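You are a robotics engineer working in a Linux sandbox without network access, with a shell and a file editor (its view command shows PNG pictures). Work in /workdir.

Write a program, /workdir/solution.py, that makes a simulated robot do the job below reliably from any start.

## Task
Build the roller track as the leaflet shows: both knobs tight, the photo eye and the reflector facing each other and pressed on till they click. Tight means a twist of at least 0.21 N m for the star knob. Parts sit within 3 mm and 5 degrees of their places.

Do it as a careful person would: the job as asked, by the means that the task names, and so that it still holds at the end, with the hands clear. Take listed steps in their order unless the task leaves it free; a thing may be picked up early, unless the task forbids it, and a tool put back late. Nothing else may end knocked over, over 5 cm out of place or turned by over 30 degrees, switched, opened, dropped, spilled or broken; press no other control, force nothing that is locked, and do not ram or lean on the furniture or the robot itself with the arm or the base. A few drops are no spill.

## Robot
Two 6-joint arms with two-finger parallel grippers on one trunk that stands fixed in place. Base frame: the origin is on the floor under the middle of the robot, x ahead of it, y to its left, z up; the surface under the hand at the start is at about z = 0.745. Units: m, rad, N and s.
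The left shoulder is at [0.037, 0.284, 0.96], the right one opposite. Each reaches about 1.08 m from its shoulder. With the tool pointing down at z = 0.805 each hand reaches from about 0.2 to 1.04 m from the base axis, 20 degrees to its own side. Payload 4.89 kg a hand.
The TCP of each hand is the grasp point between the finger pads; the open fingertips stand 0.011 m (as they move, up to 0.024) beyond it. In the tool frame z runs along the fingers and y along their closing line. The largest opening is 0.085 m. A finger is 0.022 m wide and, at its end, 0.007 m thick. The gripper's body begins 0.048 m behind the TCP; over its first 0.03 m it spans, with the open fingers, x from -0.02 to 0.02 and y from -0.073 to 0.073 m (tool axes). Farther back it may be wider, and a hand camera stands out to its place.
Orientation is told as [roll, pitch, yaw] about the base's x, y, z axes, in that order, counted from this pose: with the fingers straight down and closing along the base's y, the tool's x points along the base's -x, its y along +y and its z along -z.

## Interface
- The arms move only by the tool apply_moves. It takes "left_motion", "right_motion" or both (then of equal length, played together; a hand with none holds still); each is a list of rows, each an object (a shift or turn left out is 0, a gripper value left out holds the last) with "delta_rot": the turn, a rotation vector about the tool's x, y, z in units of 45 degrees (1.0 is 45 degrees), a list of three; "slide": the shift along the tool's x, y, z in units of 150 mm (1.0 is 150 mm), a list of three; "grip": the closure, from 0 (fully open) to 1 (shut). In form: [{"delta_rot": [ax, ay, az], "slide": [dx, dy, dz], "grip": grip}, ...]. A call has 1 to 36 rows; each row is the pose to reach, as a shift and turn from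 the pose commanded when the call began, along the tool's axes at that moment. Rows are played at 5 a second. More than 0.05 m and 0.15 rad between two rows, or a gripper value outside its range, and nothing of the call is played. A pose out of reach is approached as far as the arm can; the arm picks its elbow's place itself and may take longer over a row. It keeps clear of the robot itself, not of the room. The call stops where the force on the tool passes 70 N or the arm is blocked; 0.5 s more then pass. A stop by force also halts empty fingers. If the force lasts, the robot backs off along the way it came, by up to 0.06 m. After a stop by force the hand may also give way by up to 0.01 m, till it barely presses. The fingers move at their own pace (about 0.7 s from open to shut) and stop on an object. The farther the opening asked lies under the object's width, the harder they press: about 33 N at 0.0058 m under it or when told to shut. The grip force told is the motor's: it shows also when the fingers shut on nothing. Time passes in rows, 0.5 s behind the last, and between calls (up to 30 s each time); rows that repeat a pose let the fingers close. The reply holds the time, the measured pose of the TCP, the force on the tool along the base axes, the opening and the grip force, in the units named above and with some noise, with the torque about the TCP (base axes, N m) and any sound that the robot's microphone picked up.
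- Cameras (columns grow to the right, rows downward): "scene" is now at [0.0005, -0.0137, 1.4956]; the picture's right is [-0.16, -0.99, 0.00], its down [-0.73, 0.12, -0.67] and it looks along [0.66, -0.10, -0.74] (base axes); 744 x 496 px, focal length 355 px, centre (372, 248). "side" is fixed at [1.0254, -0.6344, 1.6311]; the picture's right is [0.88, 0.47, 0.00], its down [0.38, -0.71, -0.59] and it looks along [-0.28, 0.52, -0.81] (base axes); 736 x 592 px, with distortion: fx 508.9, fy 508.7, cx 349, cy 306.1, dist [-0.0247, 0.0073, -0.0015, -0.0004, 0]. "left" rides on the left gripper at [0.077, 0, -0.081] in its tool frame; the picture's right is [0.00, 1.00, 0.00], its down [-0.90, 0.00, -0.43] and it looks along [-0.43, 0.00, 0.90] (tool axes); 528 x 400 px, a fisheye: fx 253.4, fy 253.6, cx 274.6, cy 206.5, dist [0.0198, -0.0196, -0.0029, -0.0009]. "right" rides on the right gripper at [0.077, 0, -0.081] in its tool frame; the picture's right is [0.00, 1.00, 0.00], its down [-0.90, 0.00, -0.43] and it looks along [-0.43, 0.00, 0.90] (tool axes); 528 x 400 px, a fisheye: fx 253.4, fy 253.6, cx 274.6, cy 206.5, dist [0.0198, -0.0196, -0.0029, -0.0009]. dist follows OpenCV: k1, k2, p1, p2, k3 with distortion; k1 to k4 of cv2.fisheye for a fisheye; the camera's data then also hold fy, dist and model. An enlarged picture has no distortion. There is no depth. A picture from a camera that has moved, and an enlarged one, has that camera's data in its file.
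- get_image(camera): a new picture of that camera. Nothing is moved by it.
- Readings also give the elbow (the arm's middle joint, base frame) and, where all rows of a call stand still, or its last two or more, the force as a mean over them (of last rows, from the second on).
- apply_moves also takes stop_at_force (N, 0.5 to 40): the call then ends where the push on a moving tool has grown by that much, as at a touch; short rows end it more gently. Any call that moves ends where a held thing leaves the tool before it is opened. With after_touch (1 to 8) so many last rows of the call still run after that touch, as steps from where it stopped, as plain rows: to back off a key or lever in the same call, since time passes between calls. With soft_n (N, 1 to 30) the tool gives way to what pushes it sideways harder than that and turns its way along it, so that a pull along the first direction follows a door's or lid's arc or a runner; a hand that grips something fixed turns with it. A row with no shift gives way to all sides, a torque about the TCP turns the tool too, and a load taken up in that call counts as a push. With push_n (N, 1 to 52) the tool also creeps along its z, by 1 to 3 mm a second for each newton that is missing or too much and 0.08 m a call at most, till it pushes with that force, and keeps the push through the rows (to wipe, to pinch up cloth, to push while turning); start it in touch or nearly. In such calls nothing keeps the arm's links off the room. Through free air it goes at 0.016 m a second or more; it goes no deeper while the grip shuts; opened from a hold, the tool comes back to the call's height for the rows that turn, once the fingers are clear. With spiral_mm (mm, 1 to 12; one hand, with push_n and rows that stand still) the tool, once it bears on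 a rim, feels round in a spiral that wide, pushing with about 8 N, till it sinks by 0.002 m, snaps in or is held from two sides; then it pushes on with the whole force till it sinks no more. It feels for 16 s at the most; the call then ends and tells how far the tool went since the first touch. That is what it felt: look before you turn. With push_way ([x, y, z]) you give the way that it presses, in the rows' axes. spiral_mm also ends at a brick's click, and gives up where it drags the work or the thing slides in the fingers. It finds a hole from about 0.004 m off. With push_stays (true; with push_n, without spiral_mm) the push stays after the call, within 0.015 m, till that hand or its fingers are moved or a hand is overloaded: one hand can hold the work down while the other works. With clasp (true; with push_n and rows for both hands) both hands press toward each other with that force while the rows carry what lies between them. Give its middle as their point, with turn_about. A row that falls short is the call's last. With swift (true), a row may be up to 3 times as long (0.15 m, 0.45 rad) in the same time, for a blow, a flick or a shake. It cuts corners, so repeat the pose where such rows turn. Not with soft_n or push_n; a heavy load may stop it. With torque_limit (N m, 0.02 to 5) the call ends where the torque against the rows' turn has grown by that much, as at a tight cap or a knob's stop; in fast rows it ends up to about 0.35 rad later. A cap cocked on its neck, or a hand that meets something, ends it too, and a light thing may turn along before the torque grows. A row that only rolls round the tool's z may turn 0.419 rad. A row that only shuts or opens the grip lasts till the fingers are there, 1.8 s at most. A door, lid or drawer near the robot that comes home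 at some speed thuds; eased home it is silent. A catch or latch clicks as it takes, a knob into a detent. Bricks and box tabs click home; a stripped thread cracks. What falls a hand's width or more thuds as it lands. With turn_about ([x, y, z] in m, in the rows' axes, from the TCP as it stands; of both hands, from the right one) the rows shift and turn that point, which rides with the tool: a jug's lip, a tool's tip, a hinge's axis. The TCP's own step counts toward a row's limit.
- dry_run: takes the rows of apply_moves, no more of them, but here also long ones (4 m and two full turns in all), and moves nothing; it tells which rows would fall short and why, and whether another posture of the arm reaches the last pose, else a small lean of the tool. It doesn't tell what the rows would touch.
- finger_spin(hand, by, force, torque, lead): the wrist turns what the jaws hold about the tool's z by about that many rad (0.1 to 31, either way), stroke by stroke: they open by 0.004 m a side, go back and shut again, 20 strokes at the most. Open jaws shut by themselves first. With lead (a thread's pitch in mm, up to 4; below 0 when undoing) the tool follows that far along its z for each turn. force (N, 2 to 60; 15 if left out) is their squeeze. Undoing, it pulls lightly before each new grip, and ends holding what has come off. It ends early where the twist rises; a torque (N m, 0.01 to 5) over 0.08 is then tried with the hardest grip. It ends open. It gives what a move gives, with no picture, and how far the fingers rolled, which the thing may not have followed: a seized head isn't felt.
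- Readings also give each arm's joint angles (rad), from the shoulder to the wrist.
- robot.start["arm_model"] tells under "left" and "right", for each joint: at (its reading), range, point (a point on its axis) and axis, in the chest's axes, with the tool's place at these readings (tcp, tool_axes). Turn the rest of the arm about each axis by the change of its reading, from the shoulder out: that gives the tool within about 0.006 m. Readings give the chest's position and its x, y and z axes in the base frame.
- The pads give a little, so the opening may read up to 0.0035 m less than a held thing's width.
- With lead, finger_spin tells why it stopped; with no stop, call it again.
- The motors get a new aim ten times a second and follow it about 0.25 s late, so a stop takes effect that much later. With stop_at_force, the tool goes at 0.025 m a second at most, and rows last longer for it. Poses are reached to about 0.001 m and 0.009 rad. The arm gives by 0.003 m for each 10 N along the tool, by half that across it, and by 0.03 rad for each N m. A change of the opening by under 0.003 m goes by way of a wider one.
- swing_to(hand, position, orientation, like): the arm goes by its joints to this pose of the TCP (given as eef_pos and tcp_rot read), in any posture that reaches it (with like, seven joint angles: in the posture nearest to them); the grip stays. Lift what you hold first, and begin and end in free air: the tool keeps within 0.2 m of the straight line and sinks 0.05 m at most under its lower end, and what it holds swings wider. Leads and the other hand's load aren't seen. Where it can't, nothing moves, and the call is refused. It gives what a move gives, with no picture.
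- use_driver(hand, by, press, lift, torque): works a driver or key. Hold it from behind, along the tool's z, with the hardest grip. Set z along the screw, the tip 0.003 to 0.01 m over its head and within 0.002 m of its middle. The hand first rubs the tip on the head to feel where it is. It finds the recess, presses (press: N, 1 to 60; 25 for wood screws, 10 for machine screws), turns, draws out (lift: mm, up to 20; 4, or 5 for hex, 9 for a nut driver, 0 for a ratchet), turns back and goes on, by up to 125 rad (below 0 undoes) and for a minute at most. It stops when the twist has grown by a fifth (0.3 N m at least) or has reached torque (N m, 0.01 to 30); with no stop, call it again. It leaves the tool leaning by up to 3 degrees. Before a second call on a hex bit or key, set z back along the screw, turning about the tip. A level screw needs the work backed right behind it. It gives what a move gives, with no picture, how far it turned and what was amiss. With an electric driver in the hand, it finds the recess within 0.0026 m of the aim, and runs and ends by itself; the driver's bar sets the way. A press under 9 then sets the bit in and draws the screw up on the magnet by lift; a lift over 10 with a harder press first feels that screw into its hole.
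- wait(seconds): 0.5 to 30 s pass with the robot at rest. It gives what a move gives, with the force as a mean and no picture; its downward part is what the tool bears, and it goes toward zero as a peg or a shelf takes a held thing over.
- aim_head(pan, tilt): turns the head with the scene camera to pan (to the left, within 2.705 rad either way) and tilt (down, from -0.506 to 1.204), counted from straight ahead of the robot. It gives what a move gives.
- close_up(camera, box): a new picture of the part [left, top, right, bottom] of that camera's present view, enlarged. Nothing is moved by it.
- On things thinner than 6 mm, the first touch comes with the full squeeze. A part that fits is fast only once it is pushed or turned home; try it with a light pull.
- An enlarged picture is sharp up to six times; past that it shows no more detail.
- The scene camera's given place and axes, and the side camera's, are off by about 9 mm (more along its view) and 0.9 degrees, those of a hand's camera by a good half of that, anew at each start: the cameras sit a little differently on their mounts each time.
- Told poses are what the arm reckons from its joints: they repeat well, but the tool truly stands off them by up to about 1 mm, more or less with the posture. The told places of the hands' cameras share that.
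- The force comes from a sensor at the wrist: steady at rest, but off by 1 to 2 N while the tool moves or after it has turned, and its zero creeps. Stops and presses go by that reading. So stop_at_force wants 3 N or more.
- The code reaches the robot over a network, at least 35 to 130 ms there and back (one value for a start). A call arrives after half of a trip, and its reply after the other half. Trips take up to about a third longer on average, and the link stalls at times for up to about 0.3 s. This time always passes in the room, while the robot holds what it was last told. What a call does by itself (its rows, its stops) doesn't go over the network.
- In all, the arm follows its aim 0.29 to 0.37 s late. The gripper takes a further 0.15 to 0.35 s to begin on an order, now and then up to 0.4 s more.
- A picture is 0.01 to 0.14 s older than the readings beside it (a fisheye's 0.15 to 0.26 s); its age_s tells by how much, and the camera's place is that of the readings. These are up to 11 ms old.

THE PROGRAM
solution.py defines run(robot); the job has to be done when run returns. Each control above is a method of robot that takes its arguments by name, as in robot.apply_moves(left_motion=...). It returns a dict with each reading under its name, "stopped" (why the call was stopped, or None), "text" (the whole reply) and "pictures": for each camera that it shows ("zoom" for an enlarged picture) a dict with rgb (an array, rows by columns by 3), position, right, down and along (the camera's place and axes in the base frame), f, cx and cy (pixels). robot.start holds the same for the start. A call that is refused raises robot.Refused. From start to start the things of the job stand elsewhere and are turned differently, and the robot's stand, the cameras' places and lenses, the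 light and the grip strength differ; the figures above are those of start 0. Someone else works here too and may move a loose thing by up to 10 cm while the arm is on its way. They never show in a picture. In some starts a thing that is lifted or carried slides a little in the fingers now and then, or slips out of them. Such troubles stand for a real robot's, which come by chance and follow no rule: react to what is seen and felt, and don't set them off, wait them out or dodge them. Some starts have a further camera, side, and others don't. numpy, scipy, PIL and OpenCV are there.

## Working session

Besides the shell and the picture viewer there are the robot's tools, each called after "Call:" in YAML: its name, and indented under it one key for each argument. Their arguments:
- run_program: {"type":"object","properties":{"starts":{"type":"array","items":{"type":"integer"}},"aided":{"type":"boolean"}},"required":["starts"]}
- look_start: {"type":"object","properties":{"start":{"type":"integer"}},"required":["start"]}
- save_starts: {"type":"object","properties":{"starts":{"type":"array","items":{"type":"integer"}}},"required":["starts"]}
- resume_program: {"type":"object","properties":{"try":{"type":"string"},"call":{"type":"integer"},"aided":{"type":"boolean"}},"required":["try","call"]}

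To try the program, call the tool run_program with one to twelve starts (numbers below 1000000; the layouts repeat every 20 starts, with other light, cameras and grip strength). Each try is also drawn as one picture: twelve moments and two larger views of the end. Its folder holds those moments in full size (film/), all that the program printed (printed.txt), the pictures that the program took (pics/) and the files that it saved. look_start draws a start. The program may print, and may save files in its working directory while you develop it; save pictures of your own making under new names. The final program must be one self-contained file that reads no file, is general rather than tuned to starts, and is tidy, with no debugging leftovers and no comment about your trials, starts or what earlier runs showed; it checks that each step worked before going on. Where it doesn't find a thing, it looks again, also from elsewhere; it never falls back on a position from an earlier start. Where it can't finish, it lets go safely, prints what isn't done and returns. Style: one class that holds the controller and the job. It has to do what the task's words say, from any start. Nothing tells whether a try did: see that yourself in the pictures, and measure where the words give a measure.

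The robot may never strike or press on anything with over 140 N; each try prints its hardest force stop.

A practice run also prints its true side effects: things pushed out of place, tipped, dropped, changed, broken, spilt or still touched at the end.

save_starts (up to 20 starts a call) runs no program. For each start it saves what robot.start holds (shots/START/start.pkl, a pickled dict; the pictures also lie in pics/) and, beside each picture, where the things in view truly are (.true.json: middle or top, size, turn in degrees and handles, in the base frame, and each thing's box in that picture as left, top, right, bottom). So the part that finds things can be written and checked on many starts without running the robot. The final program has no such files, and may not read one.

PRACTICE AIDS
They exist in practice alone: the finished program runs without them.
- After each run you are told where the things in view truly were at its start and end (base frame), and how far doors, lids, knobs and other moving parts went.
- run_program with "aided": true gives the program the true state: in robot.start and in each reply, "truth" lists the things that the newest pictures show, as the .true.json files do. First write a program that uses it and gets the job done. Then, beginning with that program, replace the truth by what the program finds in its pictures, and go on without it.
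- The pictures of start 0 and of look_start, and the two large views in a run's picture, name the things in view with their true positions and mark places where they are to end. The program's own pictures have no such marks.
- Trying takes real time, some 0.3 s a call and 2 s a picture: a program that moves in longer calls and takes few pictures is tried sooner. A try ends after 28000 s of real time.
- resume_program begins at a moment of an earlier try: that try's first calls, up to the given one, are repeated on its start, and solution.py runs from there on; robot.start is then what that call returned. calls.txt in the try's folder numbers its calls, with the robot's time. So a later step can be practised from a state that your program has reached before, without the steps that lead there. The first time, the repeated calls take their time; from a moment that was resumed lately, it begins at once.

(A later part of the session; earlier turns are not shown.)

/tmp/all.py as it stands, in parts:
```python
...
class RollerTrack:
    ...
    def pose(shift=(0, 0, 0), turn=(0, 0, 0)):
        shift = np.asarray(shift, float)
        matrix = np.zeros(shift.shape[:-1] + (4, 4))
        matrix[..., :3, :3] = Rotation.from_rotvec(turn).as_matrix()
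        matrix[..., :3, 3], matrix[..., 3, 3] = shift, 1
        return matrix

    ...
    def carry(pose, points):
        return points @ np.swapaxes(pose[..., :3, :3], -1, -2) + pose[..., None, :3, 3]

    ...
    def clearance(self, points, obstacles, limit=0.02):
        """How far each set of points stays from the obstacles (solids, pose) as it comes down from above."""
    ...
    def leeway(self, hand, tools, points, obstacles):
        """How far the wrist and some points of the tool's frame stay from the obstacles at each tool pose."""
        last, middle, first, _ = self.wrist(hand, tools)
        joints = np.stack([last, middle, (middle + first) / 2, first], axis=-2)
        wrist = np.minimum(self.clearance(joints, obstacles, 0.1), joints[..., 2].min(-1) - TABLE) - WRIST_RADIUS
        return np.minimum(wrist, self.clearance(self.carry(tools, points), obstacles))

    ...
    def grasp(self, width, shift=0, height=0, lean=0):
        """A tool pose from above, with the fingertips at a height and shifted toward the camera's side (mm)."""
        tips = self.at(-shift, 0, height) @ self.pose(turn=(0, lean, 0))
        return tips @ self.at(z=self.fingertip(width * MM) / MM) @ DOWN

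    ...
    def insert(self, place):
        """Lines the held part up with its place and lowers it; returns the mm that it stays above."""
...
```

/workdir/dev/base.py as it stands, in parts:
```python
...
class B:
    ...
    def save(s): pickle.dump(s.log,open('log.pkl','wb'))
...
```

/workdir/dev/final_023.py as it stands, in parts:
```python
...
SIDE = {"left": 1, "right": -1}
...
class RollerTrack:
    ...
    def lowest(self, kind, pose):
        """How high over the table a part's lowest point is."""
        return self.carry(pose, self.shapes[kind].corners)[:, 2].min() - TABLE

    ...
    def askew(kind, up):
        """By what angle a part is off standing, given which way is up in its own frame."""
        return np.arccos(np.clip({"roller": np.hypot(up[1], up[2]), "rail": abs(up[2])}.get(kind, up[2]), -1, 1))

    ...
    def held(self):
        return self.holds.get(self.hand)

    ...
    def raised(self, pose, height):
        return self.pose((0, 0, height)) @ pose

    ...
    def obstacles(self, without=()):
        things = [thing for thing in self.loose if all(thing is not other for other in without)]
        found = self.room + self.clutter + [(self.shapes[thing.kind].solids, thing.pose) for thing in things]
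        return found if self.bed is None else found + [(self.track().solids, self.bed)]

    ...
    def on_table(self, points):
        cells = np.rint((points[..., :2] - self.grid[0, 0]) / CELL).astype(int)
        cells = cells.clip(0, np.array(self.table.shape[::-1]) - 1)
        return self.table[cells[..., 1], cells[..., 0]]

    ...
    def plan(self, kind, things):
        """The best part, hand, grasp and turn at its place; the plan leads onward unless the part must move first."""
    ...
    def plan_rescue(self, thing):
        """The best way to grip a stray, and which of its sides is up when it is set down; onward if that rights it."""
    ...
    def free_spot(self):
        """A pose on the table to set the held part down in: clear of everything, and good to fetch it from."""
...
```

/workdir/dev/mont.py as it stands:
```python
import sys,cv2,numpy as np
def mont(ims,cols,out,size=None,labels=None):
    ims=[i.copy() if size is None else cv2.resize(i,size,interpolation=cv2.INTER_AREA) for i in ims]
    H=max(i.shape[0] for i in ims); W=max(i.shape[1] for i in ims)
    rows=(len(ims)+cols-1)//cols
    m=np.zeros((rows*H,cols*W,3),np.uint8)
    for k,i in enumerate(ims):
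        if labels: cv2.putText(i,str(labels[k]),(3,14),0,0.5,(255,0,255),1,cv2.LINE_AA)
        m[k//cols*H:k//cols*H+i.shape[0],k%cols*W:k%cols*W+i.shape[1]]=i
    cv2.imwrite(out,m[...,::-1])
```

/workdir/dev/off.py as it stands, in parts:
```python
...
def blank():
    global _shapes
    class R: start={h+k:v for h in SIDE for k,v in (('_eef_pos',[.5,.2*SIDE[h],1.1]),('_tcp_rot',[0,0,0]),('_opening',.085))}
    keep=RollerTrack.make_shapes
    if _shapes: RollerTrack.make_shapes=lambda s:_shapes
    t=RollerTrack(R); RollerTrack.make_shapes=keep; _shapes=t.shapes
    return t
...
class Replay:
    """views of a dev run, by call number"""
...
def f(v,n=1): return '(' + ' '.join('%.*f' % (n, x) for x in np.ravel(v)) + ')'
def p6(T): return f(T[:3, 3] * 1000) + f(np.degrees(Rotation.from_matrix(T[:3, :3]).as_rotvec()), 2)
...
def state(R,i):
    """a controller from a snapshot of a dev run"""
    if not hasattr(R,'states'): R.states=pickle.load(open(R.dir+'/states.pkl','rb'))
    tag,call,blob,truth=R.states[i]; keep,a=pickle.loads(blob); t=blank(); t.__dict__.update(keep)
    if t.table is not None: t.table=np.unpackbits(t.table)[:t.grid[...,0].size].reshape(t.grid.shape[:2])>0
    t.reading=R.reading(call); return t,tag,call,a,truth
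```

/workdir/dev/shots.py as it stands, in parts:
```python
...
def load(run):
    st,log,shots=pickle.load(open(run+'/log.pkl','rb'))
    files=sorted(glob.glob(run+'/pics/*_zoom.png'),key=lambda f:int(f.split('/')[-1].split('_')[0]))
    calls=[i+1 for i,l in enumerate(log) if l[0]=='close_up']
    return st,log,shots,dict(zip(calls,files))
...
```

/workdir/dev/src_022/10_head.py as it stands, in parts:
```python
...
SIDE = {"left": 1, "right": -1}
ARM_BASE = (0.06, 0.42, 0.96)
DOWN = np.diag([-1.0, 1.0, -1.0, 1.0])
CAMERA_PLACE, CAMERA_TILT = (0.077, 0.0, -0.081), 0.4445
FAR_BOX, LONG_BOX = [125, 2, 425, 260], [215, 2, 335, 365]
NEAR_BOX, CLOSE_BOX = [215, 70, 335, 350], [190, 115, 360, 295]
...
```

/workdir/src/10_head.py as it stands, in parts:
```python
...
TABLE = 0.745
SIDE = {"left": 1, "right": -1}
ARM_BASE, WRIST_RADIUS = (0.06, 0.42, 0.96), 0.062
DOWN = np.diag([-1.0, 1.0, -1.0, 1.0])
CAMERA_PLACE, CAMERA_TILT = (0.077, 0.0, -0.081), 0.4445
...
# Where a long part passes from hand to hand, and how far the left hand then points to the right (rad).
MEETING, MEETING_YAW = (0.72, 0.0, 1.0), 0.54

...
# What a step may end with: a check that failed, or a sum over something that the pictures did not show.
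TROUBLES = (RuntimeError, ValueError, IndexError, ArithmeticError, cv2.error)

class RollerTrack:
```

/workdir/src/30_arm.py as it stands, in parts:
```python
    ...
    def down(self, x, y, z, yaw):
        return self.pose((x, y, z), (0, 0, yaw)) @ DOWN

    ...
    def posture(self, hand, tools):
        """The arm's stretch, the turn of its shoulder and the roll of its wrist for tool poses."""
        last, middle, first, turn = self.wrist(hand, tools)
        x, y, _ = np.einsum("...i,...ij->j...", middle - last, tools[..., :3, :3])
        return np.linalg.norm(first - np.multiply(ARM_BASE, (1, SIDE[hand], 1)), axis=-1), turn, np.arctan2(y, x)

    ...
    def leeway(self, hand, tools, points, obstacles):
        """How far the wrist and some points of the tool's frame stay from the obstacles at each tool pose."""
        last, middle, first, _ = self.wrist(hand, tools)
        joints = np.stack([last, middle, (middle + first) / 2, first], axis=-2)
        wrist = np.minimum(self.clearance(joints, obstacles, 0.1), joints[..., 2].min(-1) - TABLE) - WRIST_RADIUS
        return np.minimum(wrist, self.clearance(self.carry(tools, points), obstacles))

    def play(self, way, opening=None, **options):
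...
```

```bash
cd /workdir; cut -c1-330 runs/024_start97/dev.txt | head -20; ls runs/024_start97/pics
```

```text
  #1 l   (450.3 450.5 354.7) F(0.5 0.0 0.1) T(0.02 0.08 -0.03) o84.8 g0 stops so far: 1
  #2 l   (330.6 300.1 154.7) F(1.3 0.7 0.9) T(0.15 0.13 -0.24) o84.8 g0 stops so far: 1
  #5 l   (327.1 299.5 154.6) F(1.8 0.3 0.4) T(0.12 0.17 -0.32) o84.8 g0 stops so far: 1
Traceback (most recent call last):
  File "solution.py", line 1530, in run
    try: t.run()
         ~~~~~^^
  File "solution.py", line 1519, in run
    s.move(s.pose((x, 0.33, 0.93), (0, 0, yaw)) @ s.pose(turn=(0, -0.0, 0)) @ s.at(yaw=np.pi) @ s.pose(turn=(0, 0.0, 0)) @ DOWN if 0 else s.pose((x, 0.3, 0.9), (0, 0, yaw)) @ s.pose(turn=(0, -0.95, 0)) @ DOWN)
    ~~~~~~^^^^^^^^^^^^^^^^^^^^^^^^^^^^^^^^^^^^^^^^^^^^^^^^^^^^^^^^^^^^^^^^^^^^^^^^^^^^^^^^^^^^^^^^^^^^^^^^^^^^^^^^^^^^^^^^^^^^^^^^^^^^^^^^^^^^^^^^^^^^^^^^^^^^^^^^^^^^^^^^^^^^^^^^^^^^^^^^^^^^^^^^^^^^^^^^^^^^^^^
  File "solution.py", line 412, in move
    raise RuntimeError("a move fell short")
RuntimeError: a move fell short

real 24 s cpu 0 s calls 5 rss 111
443_left.json
443_left.png
444_zoom.json
444_zoom.png
```

```bash
cd /workdir; python3 - <<'EOF'
from PIL import Image
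a=Image.open('runs/024_start97/pics/443_left.png').convert('RGB'); b=Image.open('runs/024_start97/pics/444_zoom.png').convert('RGB')
print(a.size,b.size)
a=a.resize((1056,800)); W=Image.new('RGB',(1056+b.size[0],max(800,b.size[1]))); W.paste(a,(0,0)); W.paste(b,(1056,0)); W.rotate(180).save('/tmp/m.png')
EOF
cat runs/024_start97/pics/444_zoom.json
```

```text
(528, 400) (528, 528)
{"position": [0.331, 0.4122, 0.8841], "right": [1.0, -0.0009, -0.0016], "down": [0.0014, -0.1758, 0.9844], "along": [-0.0011, -0.9844, -0.1758], "f": 430.9, "cx": 262.8, "cy": 316.8, "age_s": 0.23}
```

View /tmp/m.png

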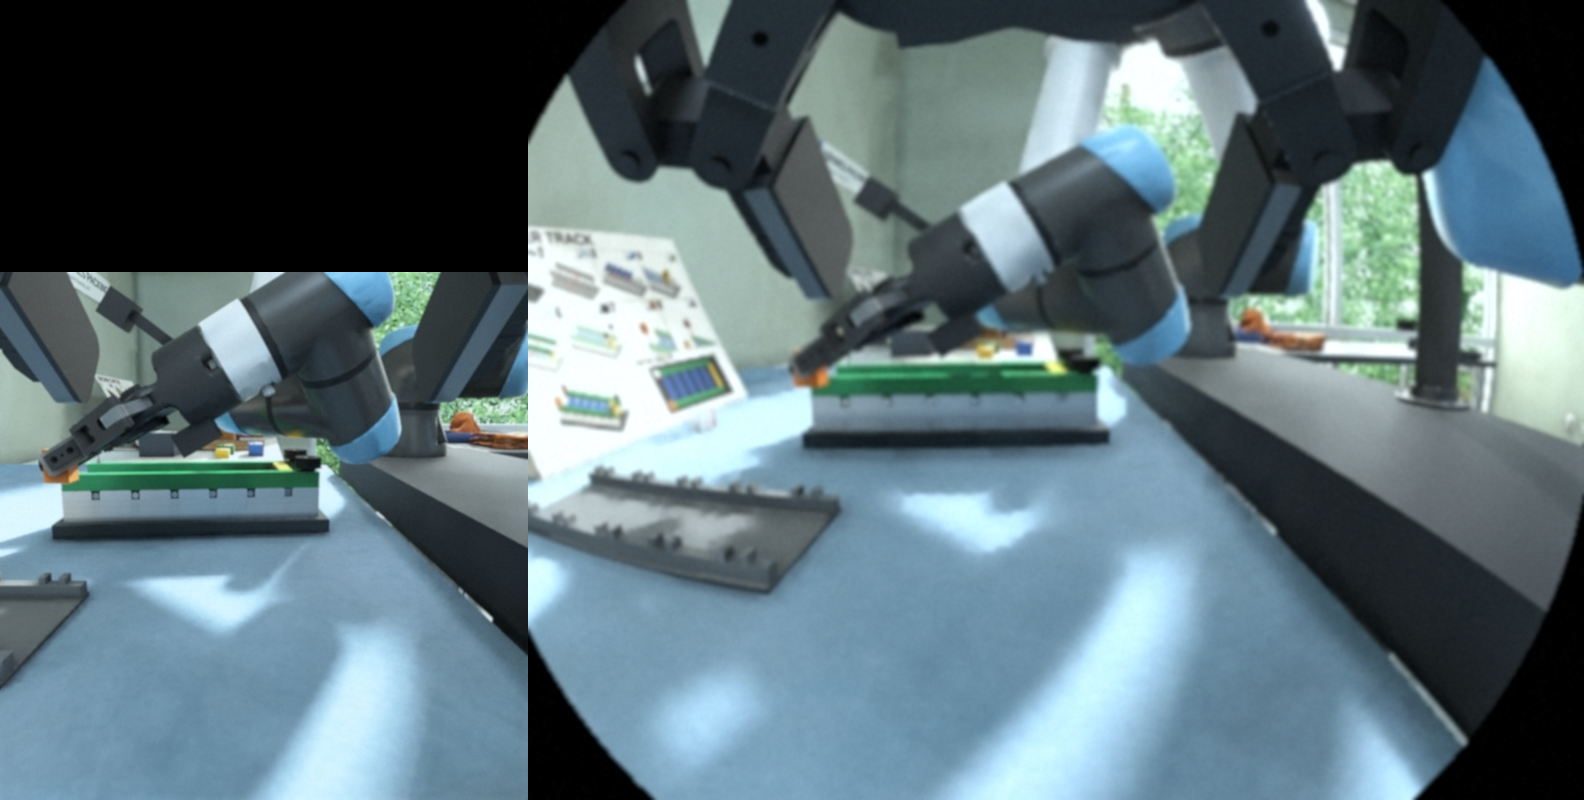

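```bash
cd /workdir; python3 - <<'EOF'
def sub(path, old, new):
    s=open(path).read()
    assert s.count(old)==1, (path, old, s.count(old))
    open(path,'w').write(s.replace(old,new))
sub('src/10_head.py','ARM_BASE, WRIST_RADIUS = (0.06, 0.42, 0.96), 0.062\n','''ARM_BASE = (0.06, 0.42, 0.96)
# The room that the wrist needs round its last joint, its middle one, the link after that, and its first joint.
WRIST_RADII = (0.062, 0.08, 0.08, 0.095)
''')
sub('src/30_arm.py','''        joints = np.stack([last, middle, (middle + first) / 2, first], axis=-2)
        wrist = np.minimum(self.clearance(joints, obstacles, 0.1), joints[..., 2].min(-1) - TABLE) - WRIST_RADIUS
        return np.minimum(wrist, self.clearance(self.carry(tools, points), obstacles))
''','''        joints = np.stack([last, middle, (middle + first) / 2, first], axis=-2)
        gaps = np.minimum(self.clearance(joints[..., None, :], obstacles, 0.12), joints[..., 2] - TABLE) - WRIST_RADII
        return np.minimum(gaps.min(-1), self.clearance(self.carry(tools, points), obstacles))
''')
EOF
cat > /tmp/t2.py <<'EOF'
import sys; sys.path.insert(0,'/workdir/dev')
from off import *
t=blank()
for z in (1.0,1.03,1.05,1.07):
  for x in (0.72,0.70,0.68):
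    h='left'; side=1; m=t.down(x,0,z,-side*(np.pi/2+MEETING_YAW)); out=[]
    for a in (0,.5,1):
        tool=m@t.pose(turn=(-side*np.pi/2*a,0,0)); out.append(f(t.posture(h,tool),2))
    tk=[]
    for dx,dy in ((0,0),(0.04,0.04),(0.04,-0.04),(0.06,0.07),(-0.06,-0.07)):
        tool=t.pose((x+dx,dy,z+0.08),(0,0,side*(np.pi/2-MEETING_YAW)))@t.grasp(16,0,-3); tk.append('%.3f'%t.posture('right',tool)[0])
    print(z,x,out,tk)
EOF
OMP_NUM_THREADS=1 python3 /tmp/t2.py; grep -l "hand_over" runs/*/dev.txt | tr '\n' ' '; grep -A14 "> hand_over" runs/019_start6*/dev.txt | cut -c1-150 | head -36
```

```text
1.0 0.72 ['(0.73 -0.39 -1.72)', '(0.54 -0.35 -1.70)', '(0.53 -0.33 -1.57)'] ['0.772', '0.822', '0.785', '0.852', '0.696']
1.0 0.7 ['(0.71 -0.40 -1.71)', '(0.53 -0.37 -1.70)', '(0.51 -0.34 -1.57)'] ['0.758', '0.807', '0.770', '0.837', '0.682']
1.0 0.68 ['(0.70 -0.42 -1.70)', '(0.51 -0.38 -1.69)', '(0.49 -0.35 -1.57)'] ['0.743', '0.792', '0.754', '0.822', '0.668']
1.03 0.72 ['(0.74 -0.39 -1.72)', '(0.55 -0.35 -1.70)', '(0.52 -0.33 -1.57)'] ['0.788', '0.836', '0.800', '0.866', '0.713']
1.03 0.7 ['(0.72 -0.40 -1.71)', '(0.54 -0.37 -1.70)', '(0.51 -0.34 -1.57)'] ['0.773', '0.821', '0.785', '0.851', '0.699']
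1.03 0.68 ['(0.71 -0.42 -1.70)', '(0.52 -0.38 -1.69)', '(0.49 -0.35 -1.57)'] ['0.759', '0.807', '0.770', '0.837', '0.685']
1.05 0.72 ['(0.75 -0.39 -1.72)', '(0.56 -0.35 -1.70)', '(0.52 -0.33 -1.57)'] ['0.798', '0.846', '0.811', '0.875', '0.725']
1.05 0.7 ['(0.73 -0.40 -1.71)', '(0.54 -0.37 -1.70)', '(0.51 -0.34 -1.57)'] ['0.784', '0.832', '0.796', '0.861', '0.711']
1.05 0.68 ['(0.72 -0.42 -1.70)', '(0.53 -0.38 -1.69)', '(0.49 -0.35 -1.57)'] ['0.770', '0.817', '0.781', '0.847', '0.697']
1.07 0.72 ['(0.76 -0.39 -1.72)', '(0.57 -0.35 -1.70)', '(0.52 -0.33 -1.57)'] ['0.809', '0.857', '0.821', '0.885', '0.737']
1.07 0.7 ['(0.74 -0.40 -1.71)', '(0.55 -0.37 -1.70)', '(0.51 -0.34 -1.57)'] ['0.795', '0.842', '0.807', '0.871', '0.724']
1.07 0.68 ['(0.73 -0.42 -1.70)', '(0.53 -0.38 -1.69)', '(0.49 -0.35 -1.57)'] ['0.782', '0.828', '0.792', '0.857', '0.710']
runs/017_start60/dev.txt runs/017_start61/dev.txt runs/017_start65/dev.txt runs/017_start67/dev.txt runs/019_start68/dev.txt runs/019_start69/dev.txt runs/019_start76/dev.txt runs/019_start79/dev.txt runs/020_start89/dev.txt runs/020_start91/dev.txt runs/019_start68/dev.txt:> hand_over 40 t=364
runs/019_start68/dev.txt-  #101 r   (652.7 -68.4 253.5) F(1.2 -3.2 -4.2) T(0.50 0.34 -0.22) o34.1 g19 
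runs/019_start68/dev.txt-  #102 r   (719.9 -0.6 255.3) F(2.8 -6.7 -5.2) T(-0.09 -0.06 1.09) o34.1 g20 
runs/019_start68/dev.txt-  #103 r   (720.0 -0.6 254.8) F(2.4 -6.6 -5.5) T(-0.08 -0.10 1.07) o34.1 g20 
runs/019_start68/dev.txt-> take   t=382
runs/019_start68/dev.txt-  #104 l   (695.3 77.0 353.4) F(-0.8 -1.2 1.1) T(0.23 -0.17 -0.09) o40.3 g0 
runs/019_start68/dev.txt-  #105 l   (695.2 77.0 353.7) F(-0.8 -0.9 1.4) T(0.20 -0.16 -0.08) o40.3 g0 
runs/019_start68/dev.txt-  #106 l   (694.7 77.2 355.3) F(-1.3 -1.2 1.3) T(0.23 -0.23 -0.09) o40.3 g0 
runs/019_start68/dev.txt-  #107 l   (694.9 77.0 310.0) F(-0.5 -0.8 1.5) T(0.19 -0.15 -0.09) o40.3 g0 
runs/019_start68/dev.txt-  #108 l  {'stop_at_force': 8} (694.8 77.2 276.0) F(-0.3 -0.1 -0.1) T(0.00 -0.03 -0.02) o40.3 g0 
runs/019_start68/dev.txt-  #109 l   (695.1 77.4 276.0) F(1.6 0.7 -0.1) T(-0.01 0.10 0.22) o16.1 g20 
runs/019_start68/dev.txt-  #110 r   (719.7 0.1 254.6) F(2.0 -7.3 -1.9) T(0.13 -0.10 1.11) o42.7 g0 
runs/019_start68/dev.txt-  #111 r   (660.0 -36.6 255.2) F(2.3 -6.8 -1.6) T(0.10 -0.05 1.10) o42.7 g0 
runs/019_start68/dev.txt-  #112 r   (591.2 -77.3 255.3) F(2.2 -6.3 -1.4) T(0.09 -0.01 1.01) o42.7 g0 
runs/019_start68/dev.txt-  #113 r   (568.5 -602.1 405.8) F(0.7 -4.9 0.0) T(0.62 0.21 0.10) o42.7 g0 
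--
runs/019_start69/dev.txt:> hand_over 40 t=861
runs/019_start69/dev.txt-  #262 r   (707.3 -147.9 252.9) F(-0.4 0.4 1.4) T(-0.06 0.31 0.05) o18.0 g33 
runs/019_start69/dev.txt-  #263 r   (720.4 -0.6 255.5) F(-2.4 0.4 2.4) T(-0.34 0.46 -0.10) o18.0 g33 
runs/019_start69/dev.txt-> take   t=874
runs/019_start69/dev.txt-  #264 l   (692.4 75.9 356.1) F(0.4 2.1 1.4) T(-0.26 0.08 -0.05) o40.3 g0 
runs/019_start69/dev.txt-  #265 l   (692.4 75.9 356.3) F(0.6 2.5 1.8) T(-0.31 0.11 -0.06) o40.3 g0 
runs/019_start69/dev.txt-  #266 l   (692.4 75.9 311.4) F(0.6 2.0 2.1) T(-0.24 0.08 -0.07) o40.3 g0 
runs/019_start69/dev.txt-  #267 l  {'stop_at_force': 8} (692.9 75.9 276.7) F(0.0 0.4 -0.4) T(-0.06 0.02 0.01) o40.3 g0 
runs/019_start69/dev.txt-  #268 l   (693.0 76.0 276.7) F(0.8 1.3 -0.3) T(0.06 -0.11 -0.01) o16.1 g33 
runs/019_start69/dev.txt-  #269 r   (719.7 0.1 255.4) F(-2.2 0.6 3.3) T(-0.31 0.49 -0.13) o25.9 g0 
runs/019_start69/dev.txt-  #270 r   (660.2 -35.8 255.7) F(-2.0 1.4 3.7) T(-0.35 0.55 -0.20) o25.9 g0 
runs/019_start69/dev.txt-  #271 r   (592.0 -77.0 255.6) F(-2.1 1.1 2.8) T(-0.27 0.45 -0.17) o25.9 g0 
runs/019_start69/dev.txt-  #272 r   (569.5 -602.7 405.3) F(0.9 -0.1 0.7) T(0.03 0.19 0.01) o25.9 g0 
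runs/019_start69/dev.txt-  #273 r   (399.7 -779.9 404.7) F(0.3 0.1 0.1) T(-0.01 0.07 0.03) o25.9 g0 
runs/019_start69/dev.txt-> set_down t=908
```

```bash
cd /workdir; sed -i 's/^MEETING, MEETING_YAW = (0.72, 0.0, 1.0), 0.54/MEETING, MEETING_YAW = (0.72, 0.0, 1.04), 0.54/' src/10_head.py; grep -n MEETING src/10_head.py
cat > /tmp/t3.py <<'EOF'
import sys; sys.path.insert(0,'/workdir/dev')
from off import *
import importlib.util, copy
spec=importlib.util.spec_from_file_location('old','/workdir/dev/final_023.py'); old=importlib.util.module_from_spec(spec); spec.loader.exec_module(old)
def as_old(t):
    o=old.RollerTrack.__new__(old.RollerTrack); o.__dict__.update(t.__dict__); return o
runs=sorted(glob.glob('/workdir/runs/019_*')+glob.glob('/workdir/runs/020_*')); runs=[r for r in runs if os.path.exists(r+'/states.pkl')][int(sys.argv[1])::2]
for r in runs:
    R=Replay(os.path.basename(r)); n=same=0; t0=time.time()
    R.states=pickle.load(open(R.dir+'/states.pkl','rb'))
    for i,st in enumerate(R.states):
        if st[0] not in('advance','rescue','free_spot'): continue
        t,tag,call,a,truth=state(R,i); o=as_old(t)
        if tag=='advance':
            if any(x.stray for x in t.loose): continue
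            k=a[0].kind; th=[x for x in t.loose if x.kind==k]
            p,q=t.plan(k,th),o.plan(k,th); n+=1
            if p and q and abs(p.cost-q.cost)<0.02: same+=1
            elif p or q: print('  ',os.path.basename(r),call,k,'new',p and '%.2f'%p.cost,'old',q and '%.2f'%q.cost)
        if tag=='rescue':
            th=[x for x in t.loose if x.stray][0]
            p,q=t.plan_rescue(th),o.plan_rescue(th)
            if q:
                lw=t.leeway(q.hand,th.pose@q.grasp,np.zeros((1,3))+(0,0,-.2),t.obstacles([th]))
                print('  ',os.path.basename(r),call,'rescue',th.kind,'new',p and '%.2f %s'%(p.cost,p.onward),'old %.2f %s leeway %.0f'%(q.cost,q.onward,lw*1000))
        if tag=='free_spot':
            try: s=t.free_spot()
            except RuntimeError as e: s=None
            so=o.free_spot(); tool=so@np.linalg.inv(t.held.pose)
            lw=t.leeway(t.hand,tool,np.zeros((1,3))+(0,0,-.2),t.obstacles())
            print('  ',os.path.basename(r),call,'spot',t.held.kind,'lean %.0f'%np.degrees(np.arccos(-tool[2,2])),'new',s is not None and p6(s),'old',p6(so),'leeway %.0f'%(lw*1000))
    print(os.path.basename(r),'same',same,'of',n,'%.0fs'%(time.time()-t0),flush=True)
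EOF
export OMP_NUM_THREADS=1; (timeout 560 python3 /tmp/t3.py 0 > /tmp/o0 2>&1 &  timeout 560 python3 /tmp/t3.py 1 > /tmp/o1 2>&1; wait); cat /tmp/o0 /tmp/o1 | cut -c1-200 | head -120
```

```text
60:MEETING, MEETING_YAW = (0.72, 0.0, 1.04), 0.54
   019_start68 94 rescue frame new -0.78 True old -0.78 True leeway 20
   019_start68 114 spot frame lean 0 new (300.0 0.0 745.0)(0.00 0.00 45.00) old (300.0 0.0 745.0)(0.00 0.00 45.00) leeway 20
019_start68 same 16 of 16 30s
   019_start71 85 rescue frame new 0.33 False old 0.33 False leeway 20
   019_start71 90 spot frame lean 0 new (300.0 -120.0 745.0)(0.00 0.00 -45.00) old (300.0 -120.0 745.0)(0.00 0.00 -45.00) leeway 20
   019_start71 254 spot roller lean 1 new (390.0 60.0 757.1)(0.00 0.00 90.00) old (390.0 60.0 757.1)(0.00 0.00 90.00) leeway 20
019_start71 same 15 of 22 57s
   019_start74 76 rescue frame new 0.04 False old 0.04 False leeway 20
   019_start74 81 spot frame lean 0 new (510.0 -120.0 745.0)(0.00 0.00 0.00) old (510.0 -120.0 745.0)(0.00 0.00 0.00) leeway 20
019_start74 same 17 of 17 27s
   019_start79 88 rescue frame new 0.04 False old 0.04 False leeway 20
   019_start79 93 spot frame lean 0 new (360.0 0.0 745.0)(0.00 0.00 90.00) old (360.0 0.0 745.0)(0.00 0.00 90.00) leeway 20
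   019_start79 242 rescue stop new -0.67 True old -0.67 True leeway 20
   019_start79 266 spot stop lean 1 new (390.0 0.0 745.0)(0.00 0.00 45.00) old (390.0 0.0 745.0)(0.00 0.00 45.00) leeway 20
   019_start79 298 rescue stop new -0.98 True old -0.98 True leeway 20
   019_start79 338 rescue stop new -1.27 True old -1.27 True leeway 20
   019_start79 356 spot stop lean 0 new (390.0 0.0 745.0)(-0.00 -0.00 -135.00) old (390.0 0.0 745.0)(-0.00 -0.00 -135.00) leeway 20
   019_start79 424 rescue rail new 0.07 False old 0.07 False leeway 20
   019_start79 430 spot rail lean 0 new (360.0 0.0 745.0)(0.00 0.00 90.00) old (360.0 0.0 745.0)(0.00 0.00 90.00) leeway 20
   019_start79 513 rescue knob new 0.38 False old 0.38 False leeway 20
   019_start79 519 spot knob lean 0 new (390.0 0.0 745.0)(0.00 0.00 0.00) old (390.0 0.0 745.0)(0.00 0.00 0.00) leeway 20
019_start79 same 21 of 21 63s
020_start81 same 18 of 18 24s
020_start83 same 15 of 15 24s
020_start85 same 14 of 14 31s
020_start87 same 23 of 23 57s
020_start90 same 0 of 0 0s
   019_start69 78 rescue frame new 0.03 False old 0.03 False leeway 20
   019_start69 83 spot frame lean 0 new (330.0 150.0 745.0)(0.00 0.00 90.00) old (330.0 150.0 745.0)(0.00 0.00 90.00) leeway 20
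   019_start69 255 rescue rail new -1.03 True old -1.03 True leeway 20
   019_start69 273 spot rail lean 0 new (330.0 150.0 763.0)(127.28 127.28 0.00) old (330.0 150.0 763.0)(127.28 127.28 0.00) leeway 20
019_start69 same 17 of 17 30s
   019_start73 75 rescue frame new 0.05 False old 0.05 False leeway 20
   019_start73 80 spot frame lean 0 new (480.0 0.0 745.0)(0.00 0.00 -45.00) old (480.0 0.0 745.0)(0.00 0.00 -45.00) leeway 20
   019_start73 286 rescue stop new 0.28 False old 0.28 False leeway 20
   019_start73 292 spot stop lean 25 new (510.0 0.0 745.0)(0.00 0.00 135.00) old (510.0 0.0 745.0)(0.00 0.00 135.00) leeway 20
   019_start73 625 rescue reflector new 0.25 False old 0.25 False leeway 20
   019_start73 630 spot reflector lean 0 new (510.0 0.0 755.9)(-35.18 -84.92 -35.18) old (510.0 0.0 755.9)(-35.18 -84.92 -35.18) leeway 20
019_start73 same 18 of 24 40s
   019_start76 75 rescue frame new 0.04 False old 0.04 False leeway 20
   019_start76 80 spot frame lean 0 new (360.0 0.0 745.0)(-0.00 -0.00 -90.00) old (360.0 0.0 745.0)(-0.00 -0.00 -90.00) leeway 20
   019_start76 166 rescue frame new -1.08 True old -1.08 True leeway 20
   019_start76 182 spot frame lean 0 new (360.0 0.0 753.0)(69.28 -69.28 -69.28) old (360.0 0.0 753.0)(69.28 -69.28 -69.28) leeway 20
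   019_start76 220 rescue frame new -1.09 True old -1.09 True leeway 20
   019_start76 237 spot frame lean 0 new (360.0 0.0 745.0)(0.00 0.00 90.00) old (360.0 0.0 745.0)(0.00 0.00 90.00) leeway 20
   019_start76 478 rescue rail new 0.44 False old 0.44 False leeway 20
   019_start76 484 spot rail lean 0 new (360.0 0.0 763.0)(127.28 127.28 0.00) old (360.0 0.0 763.0)(127.28 127.28 0.00) leeway 20
   019_start76 672 rescue reflector new -1.24 True old -1.24 True leeway 20
   019_start76 677 spot reflector lean 60 new (630.0 0.0 755.9)(-69.28 -69.28 -69.28) old (630.0 0.0 755.9)(69.28 -69.28 69.28) leeway -7
019_start76 same 18 of 25 53s
020_start80 same 18 of 18 27s
020_start82 same 15 of 15 25s
020_start84 same 15 of 15 20s
   020_start86 269 rescue knob new -0.06 True old -0.06 True leeway 20
   020_start86 275 spot knob lean 60 new (390.0 0.0 745.0)(-0.00 -0.00 -135.00) old (390.0 0.0 745.0)(-0.00 -0.00 -135.00) leeway 20
020_start86 same 15 of 15 27s
020_start88 same 14 of 14 24s
   020_start91 222 spot roller lean 1 new (390.0 60.0 757.1)(-0.00 -0.00 -90.00) old (390.0 60.0 757.1)(-0.00 -0.00 -90.00) leeway 20
   020_start91 297 rescue rail new -0.92 True old -0.92 True leeway 20
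   020_start91 317 spot rail lean 0 new (390.0 150.0 745.0)(-0.00 -0.00 -90.00) old (390.0 150.0 745.0)(-0.00 -0.00 -90.00) leeway 20
020_start91 same 21 of 21 62s
```

```bash
cd /workdir; python3 - <<'EOF'
from PIL import Image
import glob, json
calls=[l.split() for l in open('runs/023_start92/calls.txt')]
cu=[(int(c[0]),float(c[1])) for c in calls if c[-1]=='close_up']
fs=sorted(glob.glob('runs/023_start92/pics/*_zoom.png'))
print(len(cu),len(fs))
for (c,t),f in zip(cu,fs):
    d=json.load(open(f.replace('.png','.json')))
    if 560<t<1000: print(c,t,f.split('/')[-1][:3],d['position'],d['f'])
EOF
```

```text
96 96
186 571.5 223 [0.3745, 0.0061, 0.9362] 421.3
192 582.6 229 [0.3734, 0.0151, 0.9742] 283.8
194 588.3 231 [0.6851, 0.042, 0.9595] 686.0
201 607.2 239 [0.3195, 0.1306, 0.9461] 421.3
207 621.1 245 [0.32, 0.1307, 0.9679] 283.8
209 627.5 248 [0.634, -0.1882, 0.9958] 283.8
215 643.1 254 [0.3128, 0.0529, 0.9565] 293.3
235 671.5 275 [0.3091, 0.1001, 0.9895] 283.8
239 680.9 279 [0.3765, 0.3947, 1.1821] 283.8
242 686.8 282 [0.6957, 0.3942, 1.182] 283.8
244 691.1 284 [0.6455, 0.0846, 1.1802] 283.8
246 695.3 286 [0.3749, 0.0751, 1.1799] 283.8
252 712.1 293 [0.3745, -0.396, 1.1818] 283.8
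255 718.0 296 [0.6947, -0.3943, 1.182] 283.8
257 722.4 298 [0.6446, -0.0845, 1.182] 283.8
259 726.5 300 [0.3755, -0.0744, 1.1804] 283.8
261 754.3 303 [0.4402, 0.2909, 1.1533] 501.6
263 759.8 305 [0.2527, 0.117, 1.1532] 504.1
265 765.4 307 [0.4272, -0.0704, 1.1544] 502.6
267 770.9 309 [0.6138, 0.1033, 1.1551] 504.8
270 795.2 313 [0.5627, -0.267, 0.9968] 283.8
280 817.6 323 [0.4232, -0.4398, 1.1826] 283.8
282 822.2 325 [0.7428, -0.4407, 1.1817] 283.8
284 826.5 327 [0.6943, -0.1306, 1.1812] 283.8
286 830.7 329 [0.4248, -0.1189, 1.1811] 283.8
290 844.4 334 [0.4239, 0.44, 1.1798] 283.8
292 848.9 336 [0.7442, 0.4405, 1.1812] 283.8
295 854.6 339 [0.6943, 0.1299, 1.1797] 283.8
297 858.7 341 [0.4245, 0.1195, 1.1799] 283.8
302 892.2 347 [0.8069, -0.1819, 1.1538] 504.1
304 897.7 349 [0.5517, -0.173, 1.1541] 504.1
306 903.2 351 [0.5428, -0.4275, 1.1542] 501.3
308 908.8 353 [0.7982, -0.4368, 1.1549] 502.8
310 924.0 355 [0.7866, -0.3434, 0.996] 283.8
317 943.5 363 [0.3136, 0.0533, 0.9553] 293.3
323 955.8 369 [0.3081, 0.0055, 0.9749] 283.8
325 964.9 371 [0.6879, 0.3164, 0.9348] 686.0
333 986.6 380 [0.2684, 0.0282, 0.9699] 421.3
```

```bash
cd /workdir; sed -n 213,238p runs/023_start92/calls.txt | tr '\n' ';'; python3 - <<'EOF'
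from PIL import Image
W=Image.new('RGB',(1600,1100))
x=0
for k,n in enumerate(['248','254','275','303','305','307','309']):
    im=Image.open(f'runs/023_start92/pics/{n}_zoom.png').convert('RGB'); 
    if k<3: im.thumbnail((700,700)); W.paste(im,(x,0)); x+=im.size[0]+10
    else: im.thumbnail((400,400)); W.paste(im,(400*(k-3),690))
W.save('/tmp/m.png')
EOF
```

```text
213 637.6 s apply_moves;214 643.0 s apply_moves;215 643.1 s close_up;216 645.3 s apply_moves;217 647.1 s apply_moves;218 648.8 s apply_moves;219 650.0 s apply_moves;220 651.2 s apply_moves;221 652.4 s apply_moves;222 653.9 s apply_moves;223 655.1 s apply_moves;224 657.0 s apply_moves;225 658.1 s apply_moves;226 660.1 s apply_moves;227 661.3 s apply_moves;228 662.5 s apply_moves;229 663.6 s apply_moves;230 665.0 s apply_moves;231 666.1 s apply_moves;232 667.5 s apply_moves;233 669.6 s apply_moves;234 671.4 s apply_moves;235 671.5 s close_up;236 674.0 s apply_moves;237 675.8 s apply_moves;238 680.7 s apply_moves;
```

View /tmp/m.png

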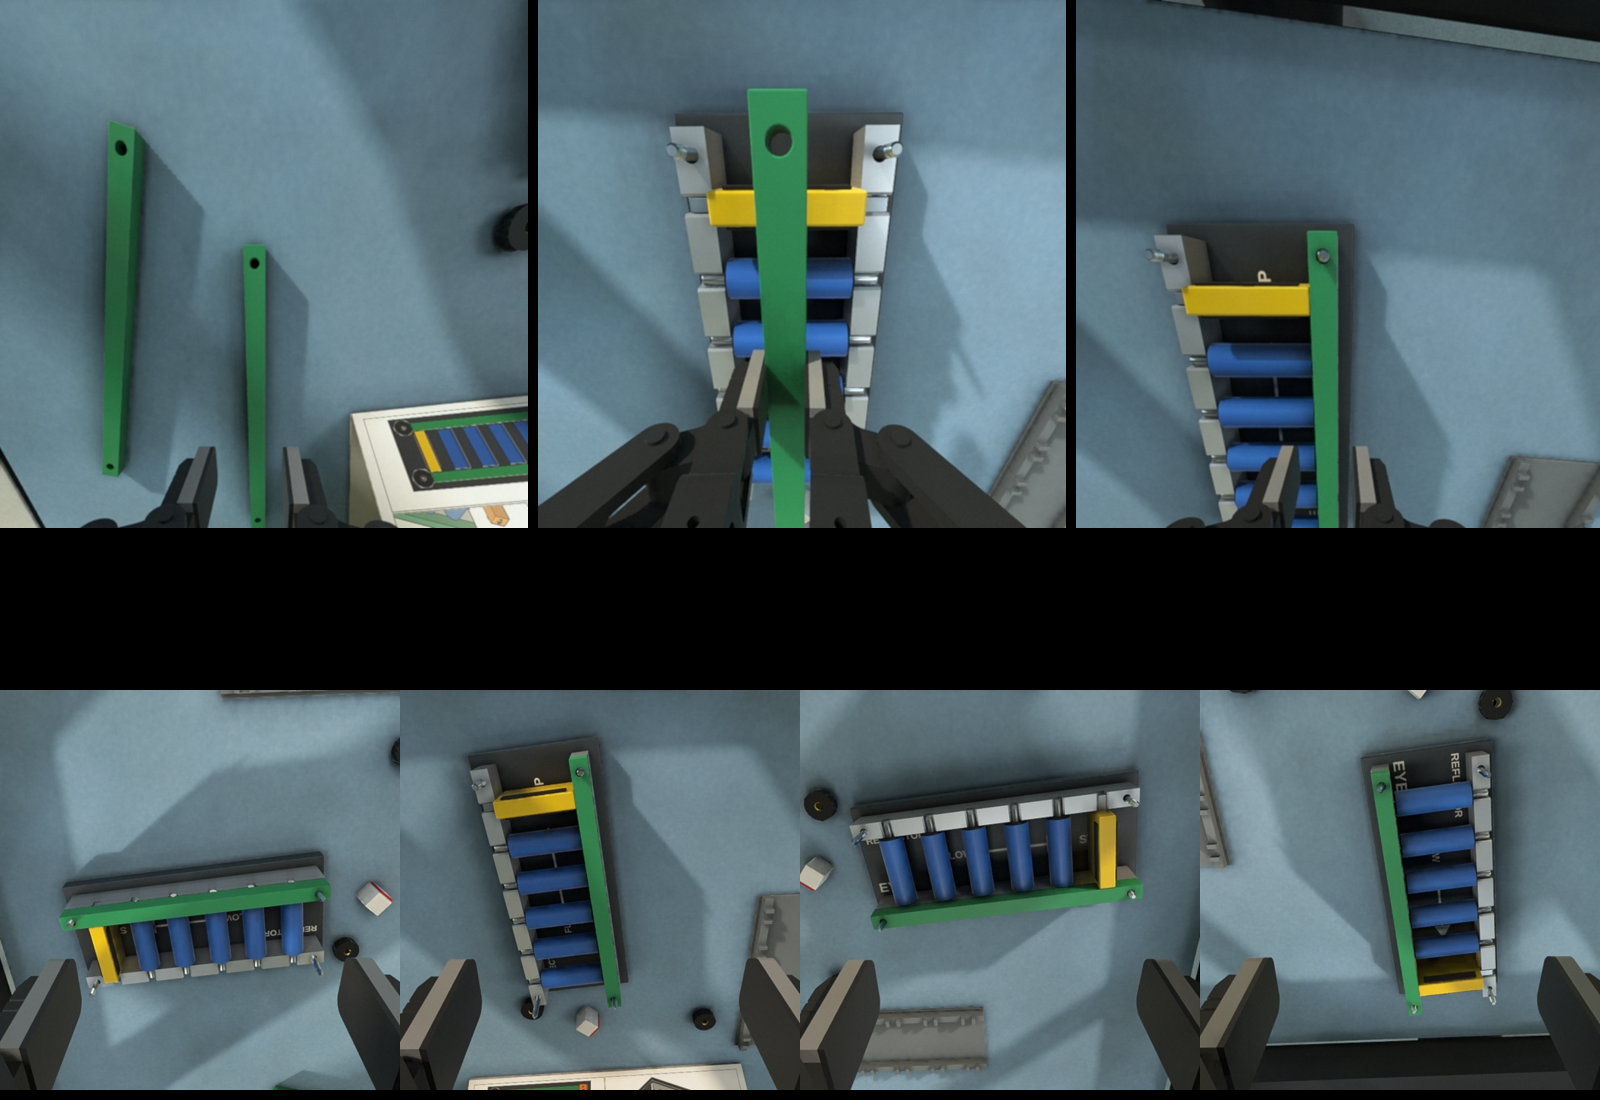

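```bash
cd /workdir; cat > /tmp/t4.py <<'EOF'
import sys; sys.path.insert(0,'/workdir/dev')
from off import *
import importlib.util, copy
spec=importlib.util.spec_from_file_location('old','/workdir/dev/final_023.py'); old=importlib.util.module_from_spec(spec); spec.loader.exec_module(old)
def as_old(t):
    o=old.RollerTrack.__new__(old.RollerTrack); o.__dict__.update(t.__dict__); return o
runs=sorted(glob.glob('/workdir/runs/020_*')); runs=[r for r in runs if os.path.exists(r+'/states.pkl')][int(sys.argv[1])::2]
rng=np.random.default_rng(int(sys.argv[1]))
for r in runs:
    R=Replay(os.path.basename(r)); R.states=pickle.load(open(R.dir+'/states.pkl','rb'))
    idx=[i for i,st in enumerate(R.states) if st[0]=='advance']
    if len(idx)<14: continue
    for trial in range(7):
        t,tag,call,a,truth=state(R,idx[-3]); k=rng.choice(['eye','reflector','knob'])
        t.loose=[x for x in t.loose if x.kind!=k]; sh=t.shapes[k]
        while True:
            q=t.quarters[rng.integers(24)]
            if q[2,2]>0.5: continue
            xy=t.bed[:2,3]+rng.normal(0,0.13,2)
            P=t.pose((*xy,TABLE),(0,0,rng.uniform(0,6.3)))@q; P=t.raised(P,-t.lowest(k,P))
            pts=t.carry(P,sh.corners)
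            if t.on_table(pts).all() and t.clearance(pts,t.obstacles())>0.002: break
        th=Record(kind=k,pose=P,stray=True,sure=True); t.loose.append(th); out=[]
        q0=as_old(t).plan_rescue(th)
        for step in range(5):
            p=t.plan_rescue(th)
            if not p: out.append('NONE'); break
            t.hand=p.hand; t.loose=[x for x in t.loose if x is not th]
            t.holds={h:None for h in SIDE}; t.holds[p.hand]=Record(kind=k,width=p.width,pose=np.linalg.inv(p.grasp),up=p.up)
            try: s=t.free_spot()
            except RuntimeError: out.append('NOSPOT'); break
            g,d=th.pose@p.grasp,s@p.grasp
            out.append('%s c%.2f %.0f>%.0f'%(p.hand[0],p.cost,np.degrees(np.arccos(-g[2,2].clip(-1,1))),np.degrees(np.arccos(-d[2,2].clip(-1,1)))))
            t.holds={h:None for h in SIDE}
            th=Record(kind=k,pose=s,stray=t.askew(k,s[2,:3])>0.1,sure=True); t.loose.append(th)
            if not th.stray: out.append('UP'); break
        print(os.path.basename(r),k,f(P[:2,3],2),'up',f(P[2,:3],0),'old',q0 and '%.2f'%q0.cost,'|',' ; '.join(out),flush=True)
EOF
export OMP_NUM_THREADS=1; (timeout 560 python3 /tmp/t4.py 0 > /tmp/o0 2>&1 &  timeout 560 python3 /tmp/t4.py 1 > /tmp/o1 2>&1; wait); cat /tmp/o0 /tmp/o1 | cut -c1-200 | head -120
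```

```text
020_start80 knob (0.44 -0.13) up (-1 0 0) old 0.00 | l c0.00 0>0 ; l c-1.41 30>60 ; UP
020_start80 reflector (0.79 -0.14) up (0 -1 0) old -1.05 | r c-1.05 30>60 ; UP
020_start80 eye (0.80 -0.22) up (0 1 0) old -1.24 | l c-1.24 30>60 ; UP
020_start80 knob (0.86 0.18) up (-1 0 0) old 0.21 | l c0.21 0>0 ; l c-1.41 30>60 ; UP
020_start80 reflector (0.45 -0.05) up (0 1 0) old -1.25 | l c-1.25 30>60 ; UP
020_start80 knob (0.52 -0.11) up (1 0 0) old -0.89 | l c-0.89 60>30 ; UP
020_start80 eye (0.78 0.03) up (-1 0 0) old 0.00 | l c0.00 0>0 ; l c-1.25 30>60 ; UP
020_start82 eye (0.52 0.16) up (0 1 0) old 0.01 | r c0.01 0>0 ; r c-1.25 30>60 ; UP
020_start82 reflector (0.34 0.16) up (1 0 0) old -1.07 | r c-1.07 30>60 ; UP
020_start82 reflector (0.45 -0.05) up (1 0 0) old -1.21 | r c-1.21 30>60 ; UP
020_start82 eye (0.26 0.12) up (0 -1 0) old 0.10 | l c0.10 0>0 ; l c-1.24 30>60 ; UP
020_start82 eye (0.33 0.25) up (0 -1 0) old 0.10 | l c0.10 0>0 ; r c-1.15 30>60 ; UP
020_start82 eye (0.25 0.10) up (0 0 -1) old -1.41 | r c-1.41 30>60 ; r c-1.01 30>60 ; UP
020_start82 knob (0.29 0.15) up (-1 0 0) old -0.03 | r c-0.03 30>60 ; UP
Traceback (most recent call last):
  File "/tmp/t4.py", line 30, in <module>
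    try: s=t.free_spot()
           ~~~~~~~~~~~^^
  File "/tmp/all.py", line 1115, in free_spot
    plan = self.plan_rescue(thing) if stray else self.plan(kind, [thing])
                                                 ~~~~~~~~~^^^^^^^^^^^^^^^
  File "/tmp/all.py", line 1046, in plan
    place, plans = self.next_step(kind).place, []
                   ^^^^^^^^^^^^^^^^^^^^^^^^^^
AttributeError: 'NoneType' object has no attribute 'place'
020_start81 reflector (0.66 0.02) up (0 1 0) old -1.03 | r c-1.03 30>60 ; UP
020_start81 eye (0.48 0.17) up (0 1 0) old -1.25 | l c-1.15 30>60 ; UP
020_start81 knob (0.76 -0.02) up (0 -1 0) old 0.00 | r c0.00 0>0 ; l c-1.31 30>60 ; UP
020_start81 knob (0.33 -0.20) up (0 1 0) old 0.91 | r c0.91 0>0 ; l c-1.31 30>60 ; UP
020_start81 reflector (0.57 0.01) up (0 0 -1) old -1.37 | r c-1.37 30>60 ; r c-1.25 30>60 ; UP
020_start81 eye (0.35 0.01) up (0 1 0) old -1.25 | r c-1.25 30>60 ; UP
020_start81 eye (0.52 -0.01) up (0 -1 0) old -1.25 | r c-1.25 30>60 ; UP
020_start83 knob (0.54 -0.22) up (0 -1 0) old -1.41 | l c-1.41 30>60 ; UP
020_start83 eye (0.61 -0.09) up (0 0 -1) old 0.71 | l c0.71 30>60 ; l c-1.25 30>60 ; UP
020_start83 knob (0.68 0.04) up (0 -1 0) old 0.00 | l c0.00 0>0 ; l c-1.41 30>60 ; UP
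020_start83 knob (0.75 -0.02) up (0 0 -1) old -1.01 | l c-1.01 30>60 ; l c-1.13 30>60 ; UP
020_start83 knob (0.43 0.05) up (0 -1 0) old -1.24 | l c-1.24 30>60 ; UP
020_start83 eye (0.32 -0.33) up (0 -1 0) old -0.84 | r c-0.84 60>30 ; UP
020_start83 knob (0.39 -0.17) up (-1 0 0) old -1.41 | l c-1.41 30>60 ; UP
020_start85 reflector (0.50 0.23) up (-1 0 0) old -1.14 | l c-1.14 30>60 ; UP
020_start85 eye (0.49 0.06) up (0 0 -1) old -1.41 | r c-1.41 30>60 ; r c-1.10 30>60 ; UP
020_start85 eye (0.76 0.01) up (0 0 -1) old -1.15 | r c-1.15 30>60 ; r c-1.10 30>60 ; UP
020_start85 reflector (0.73 0.12) up (0 -1 0) old 0.01 | r c0.01 0>0 ; r c-1.14 30>60 ; UP
020_start85 knob (0.56 0.02) up (0 1 0) old 0.88 | l c0.98 60>30 ; UP
020_start85 reflector (0.65 -0.16) up (1 0 0) old -1.03 | r c-1.03 30>60 ; UP
020_start85 knob (0.80 0.16) up (0 -1 0) old 0.10 | l c0.10 0>0 ; l c-1.41 30>60 ; UP
020_start87 eye (0.25 0.12) up (0 -1 0) old -1.15 | l c-1.15 30>60 ; UP
020_start87 eye (0.32 0.21) up (1 0 0) old -0.84 | l c-0.84 60>30 ; UP
020_start87 knob (0.70 -0.15) up (-1 0 0) old -1.41 | r c-1.41 30>60 ; UP
020_start87 eye (0.39 -0.19) up (0 -1 0) old -1.25 | r c-1.25 30>60 ; UP
020_start87 eye (0.36 0.02) up (0 -1 0) old -1.25 | r c-1.25 30>60 ; UP
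020_start87 reflector (0.37 -0.17) up (-1 0 0) old -0.85 | l c-0.85 30>60 ; UP
020_start87 reflector (0.48 -0.23) up (-1 0 0) old -1.25 | r c-1.25 30>60 ; UP
```

```bash
cd /workdir; sed -i 's/TROUBLES = (RuntimeError, ValueError, IndexError, ArithmeticError, cv2.error)/TROUBLES = (RuntimeError, ValueError, LookupError, ArithmeticError, cv2.error)/' src/10_head.py
sed 's/^_DROPS, _WEIGHTS, _WHERE = .*/_DROPS, _WEIGHTS, _WHERE = 4, [.3, .3, .01, .01, .01, .01, .01, 1.5, .7, .7, 1.5, 1.5, 5, 5], [.5, .45, .05, 0]/' dev/x_drop.py > dev/x_drop2.py; python3 dev/build.py dev x_drop2.py
```

```text
1555 lines
```

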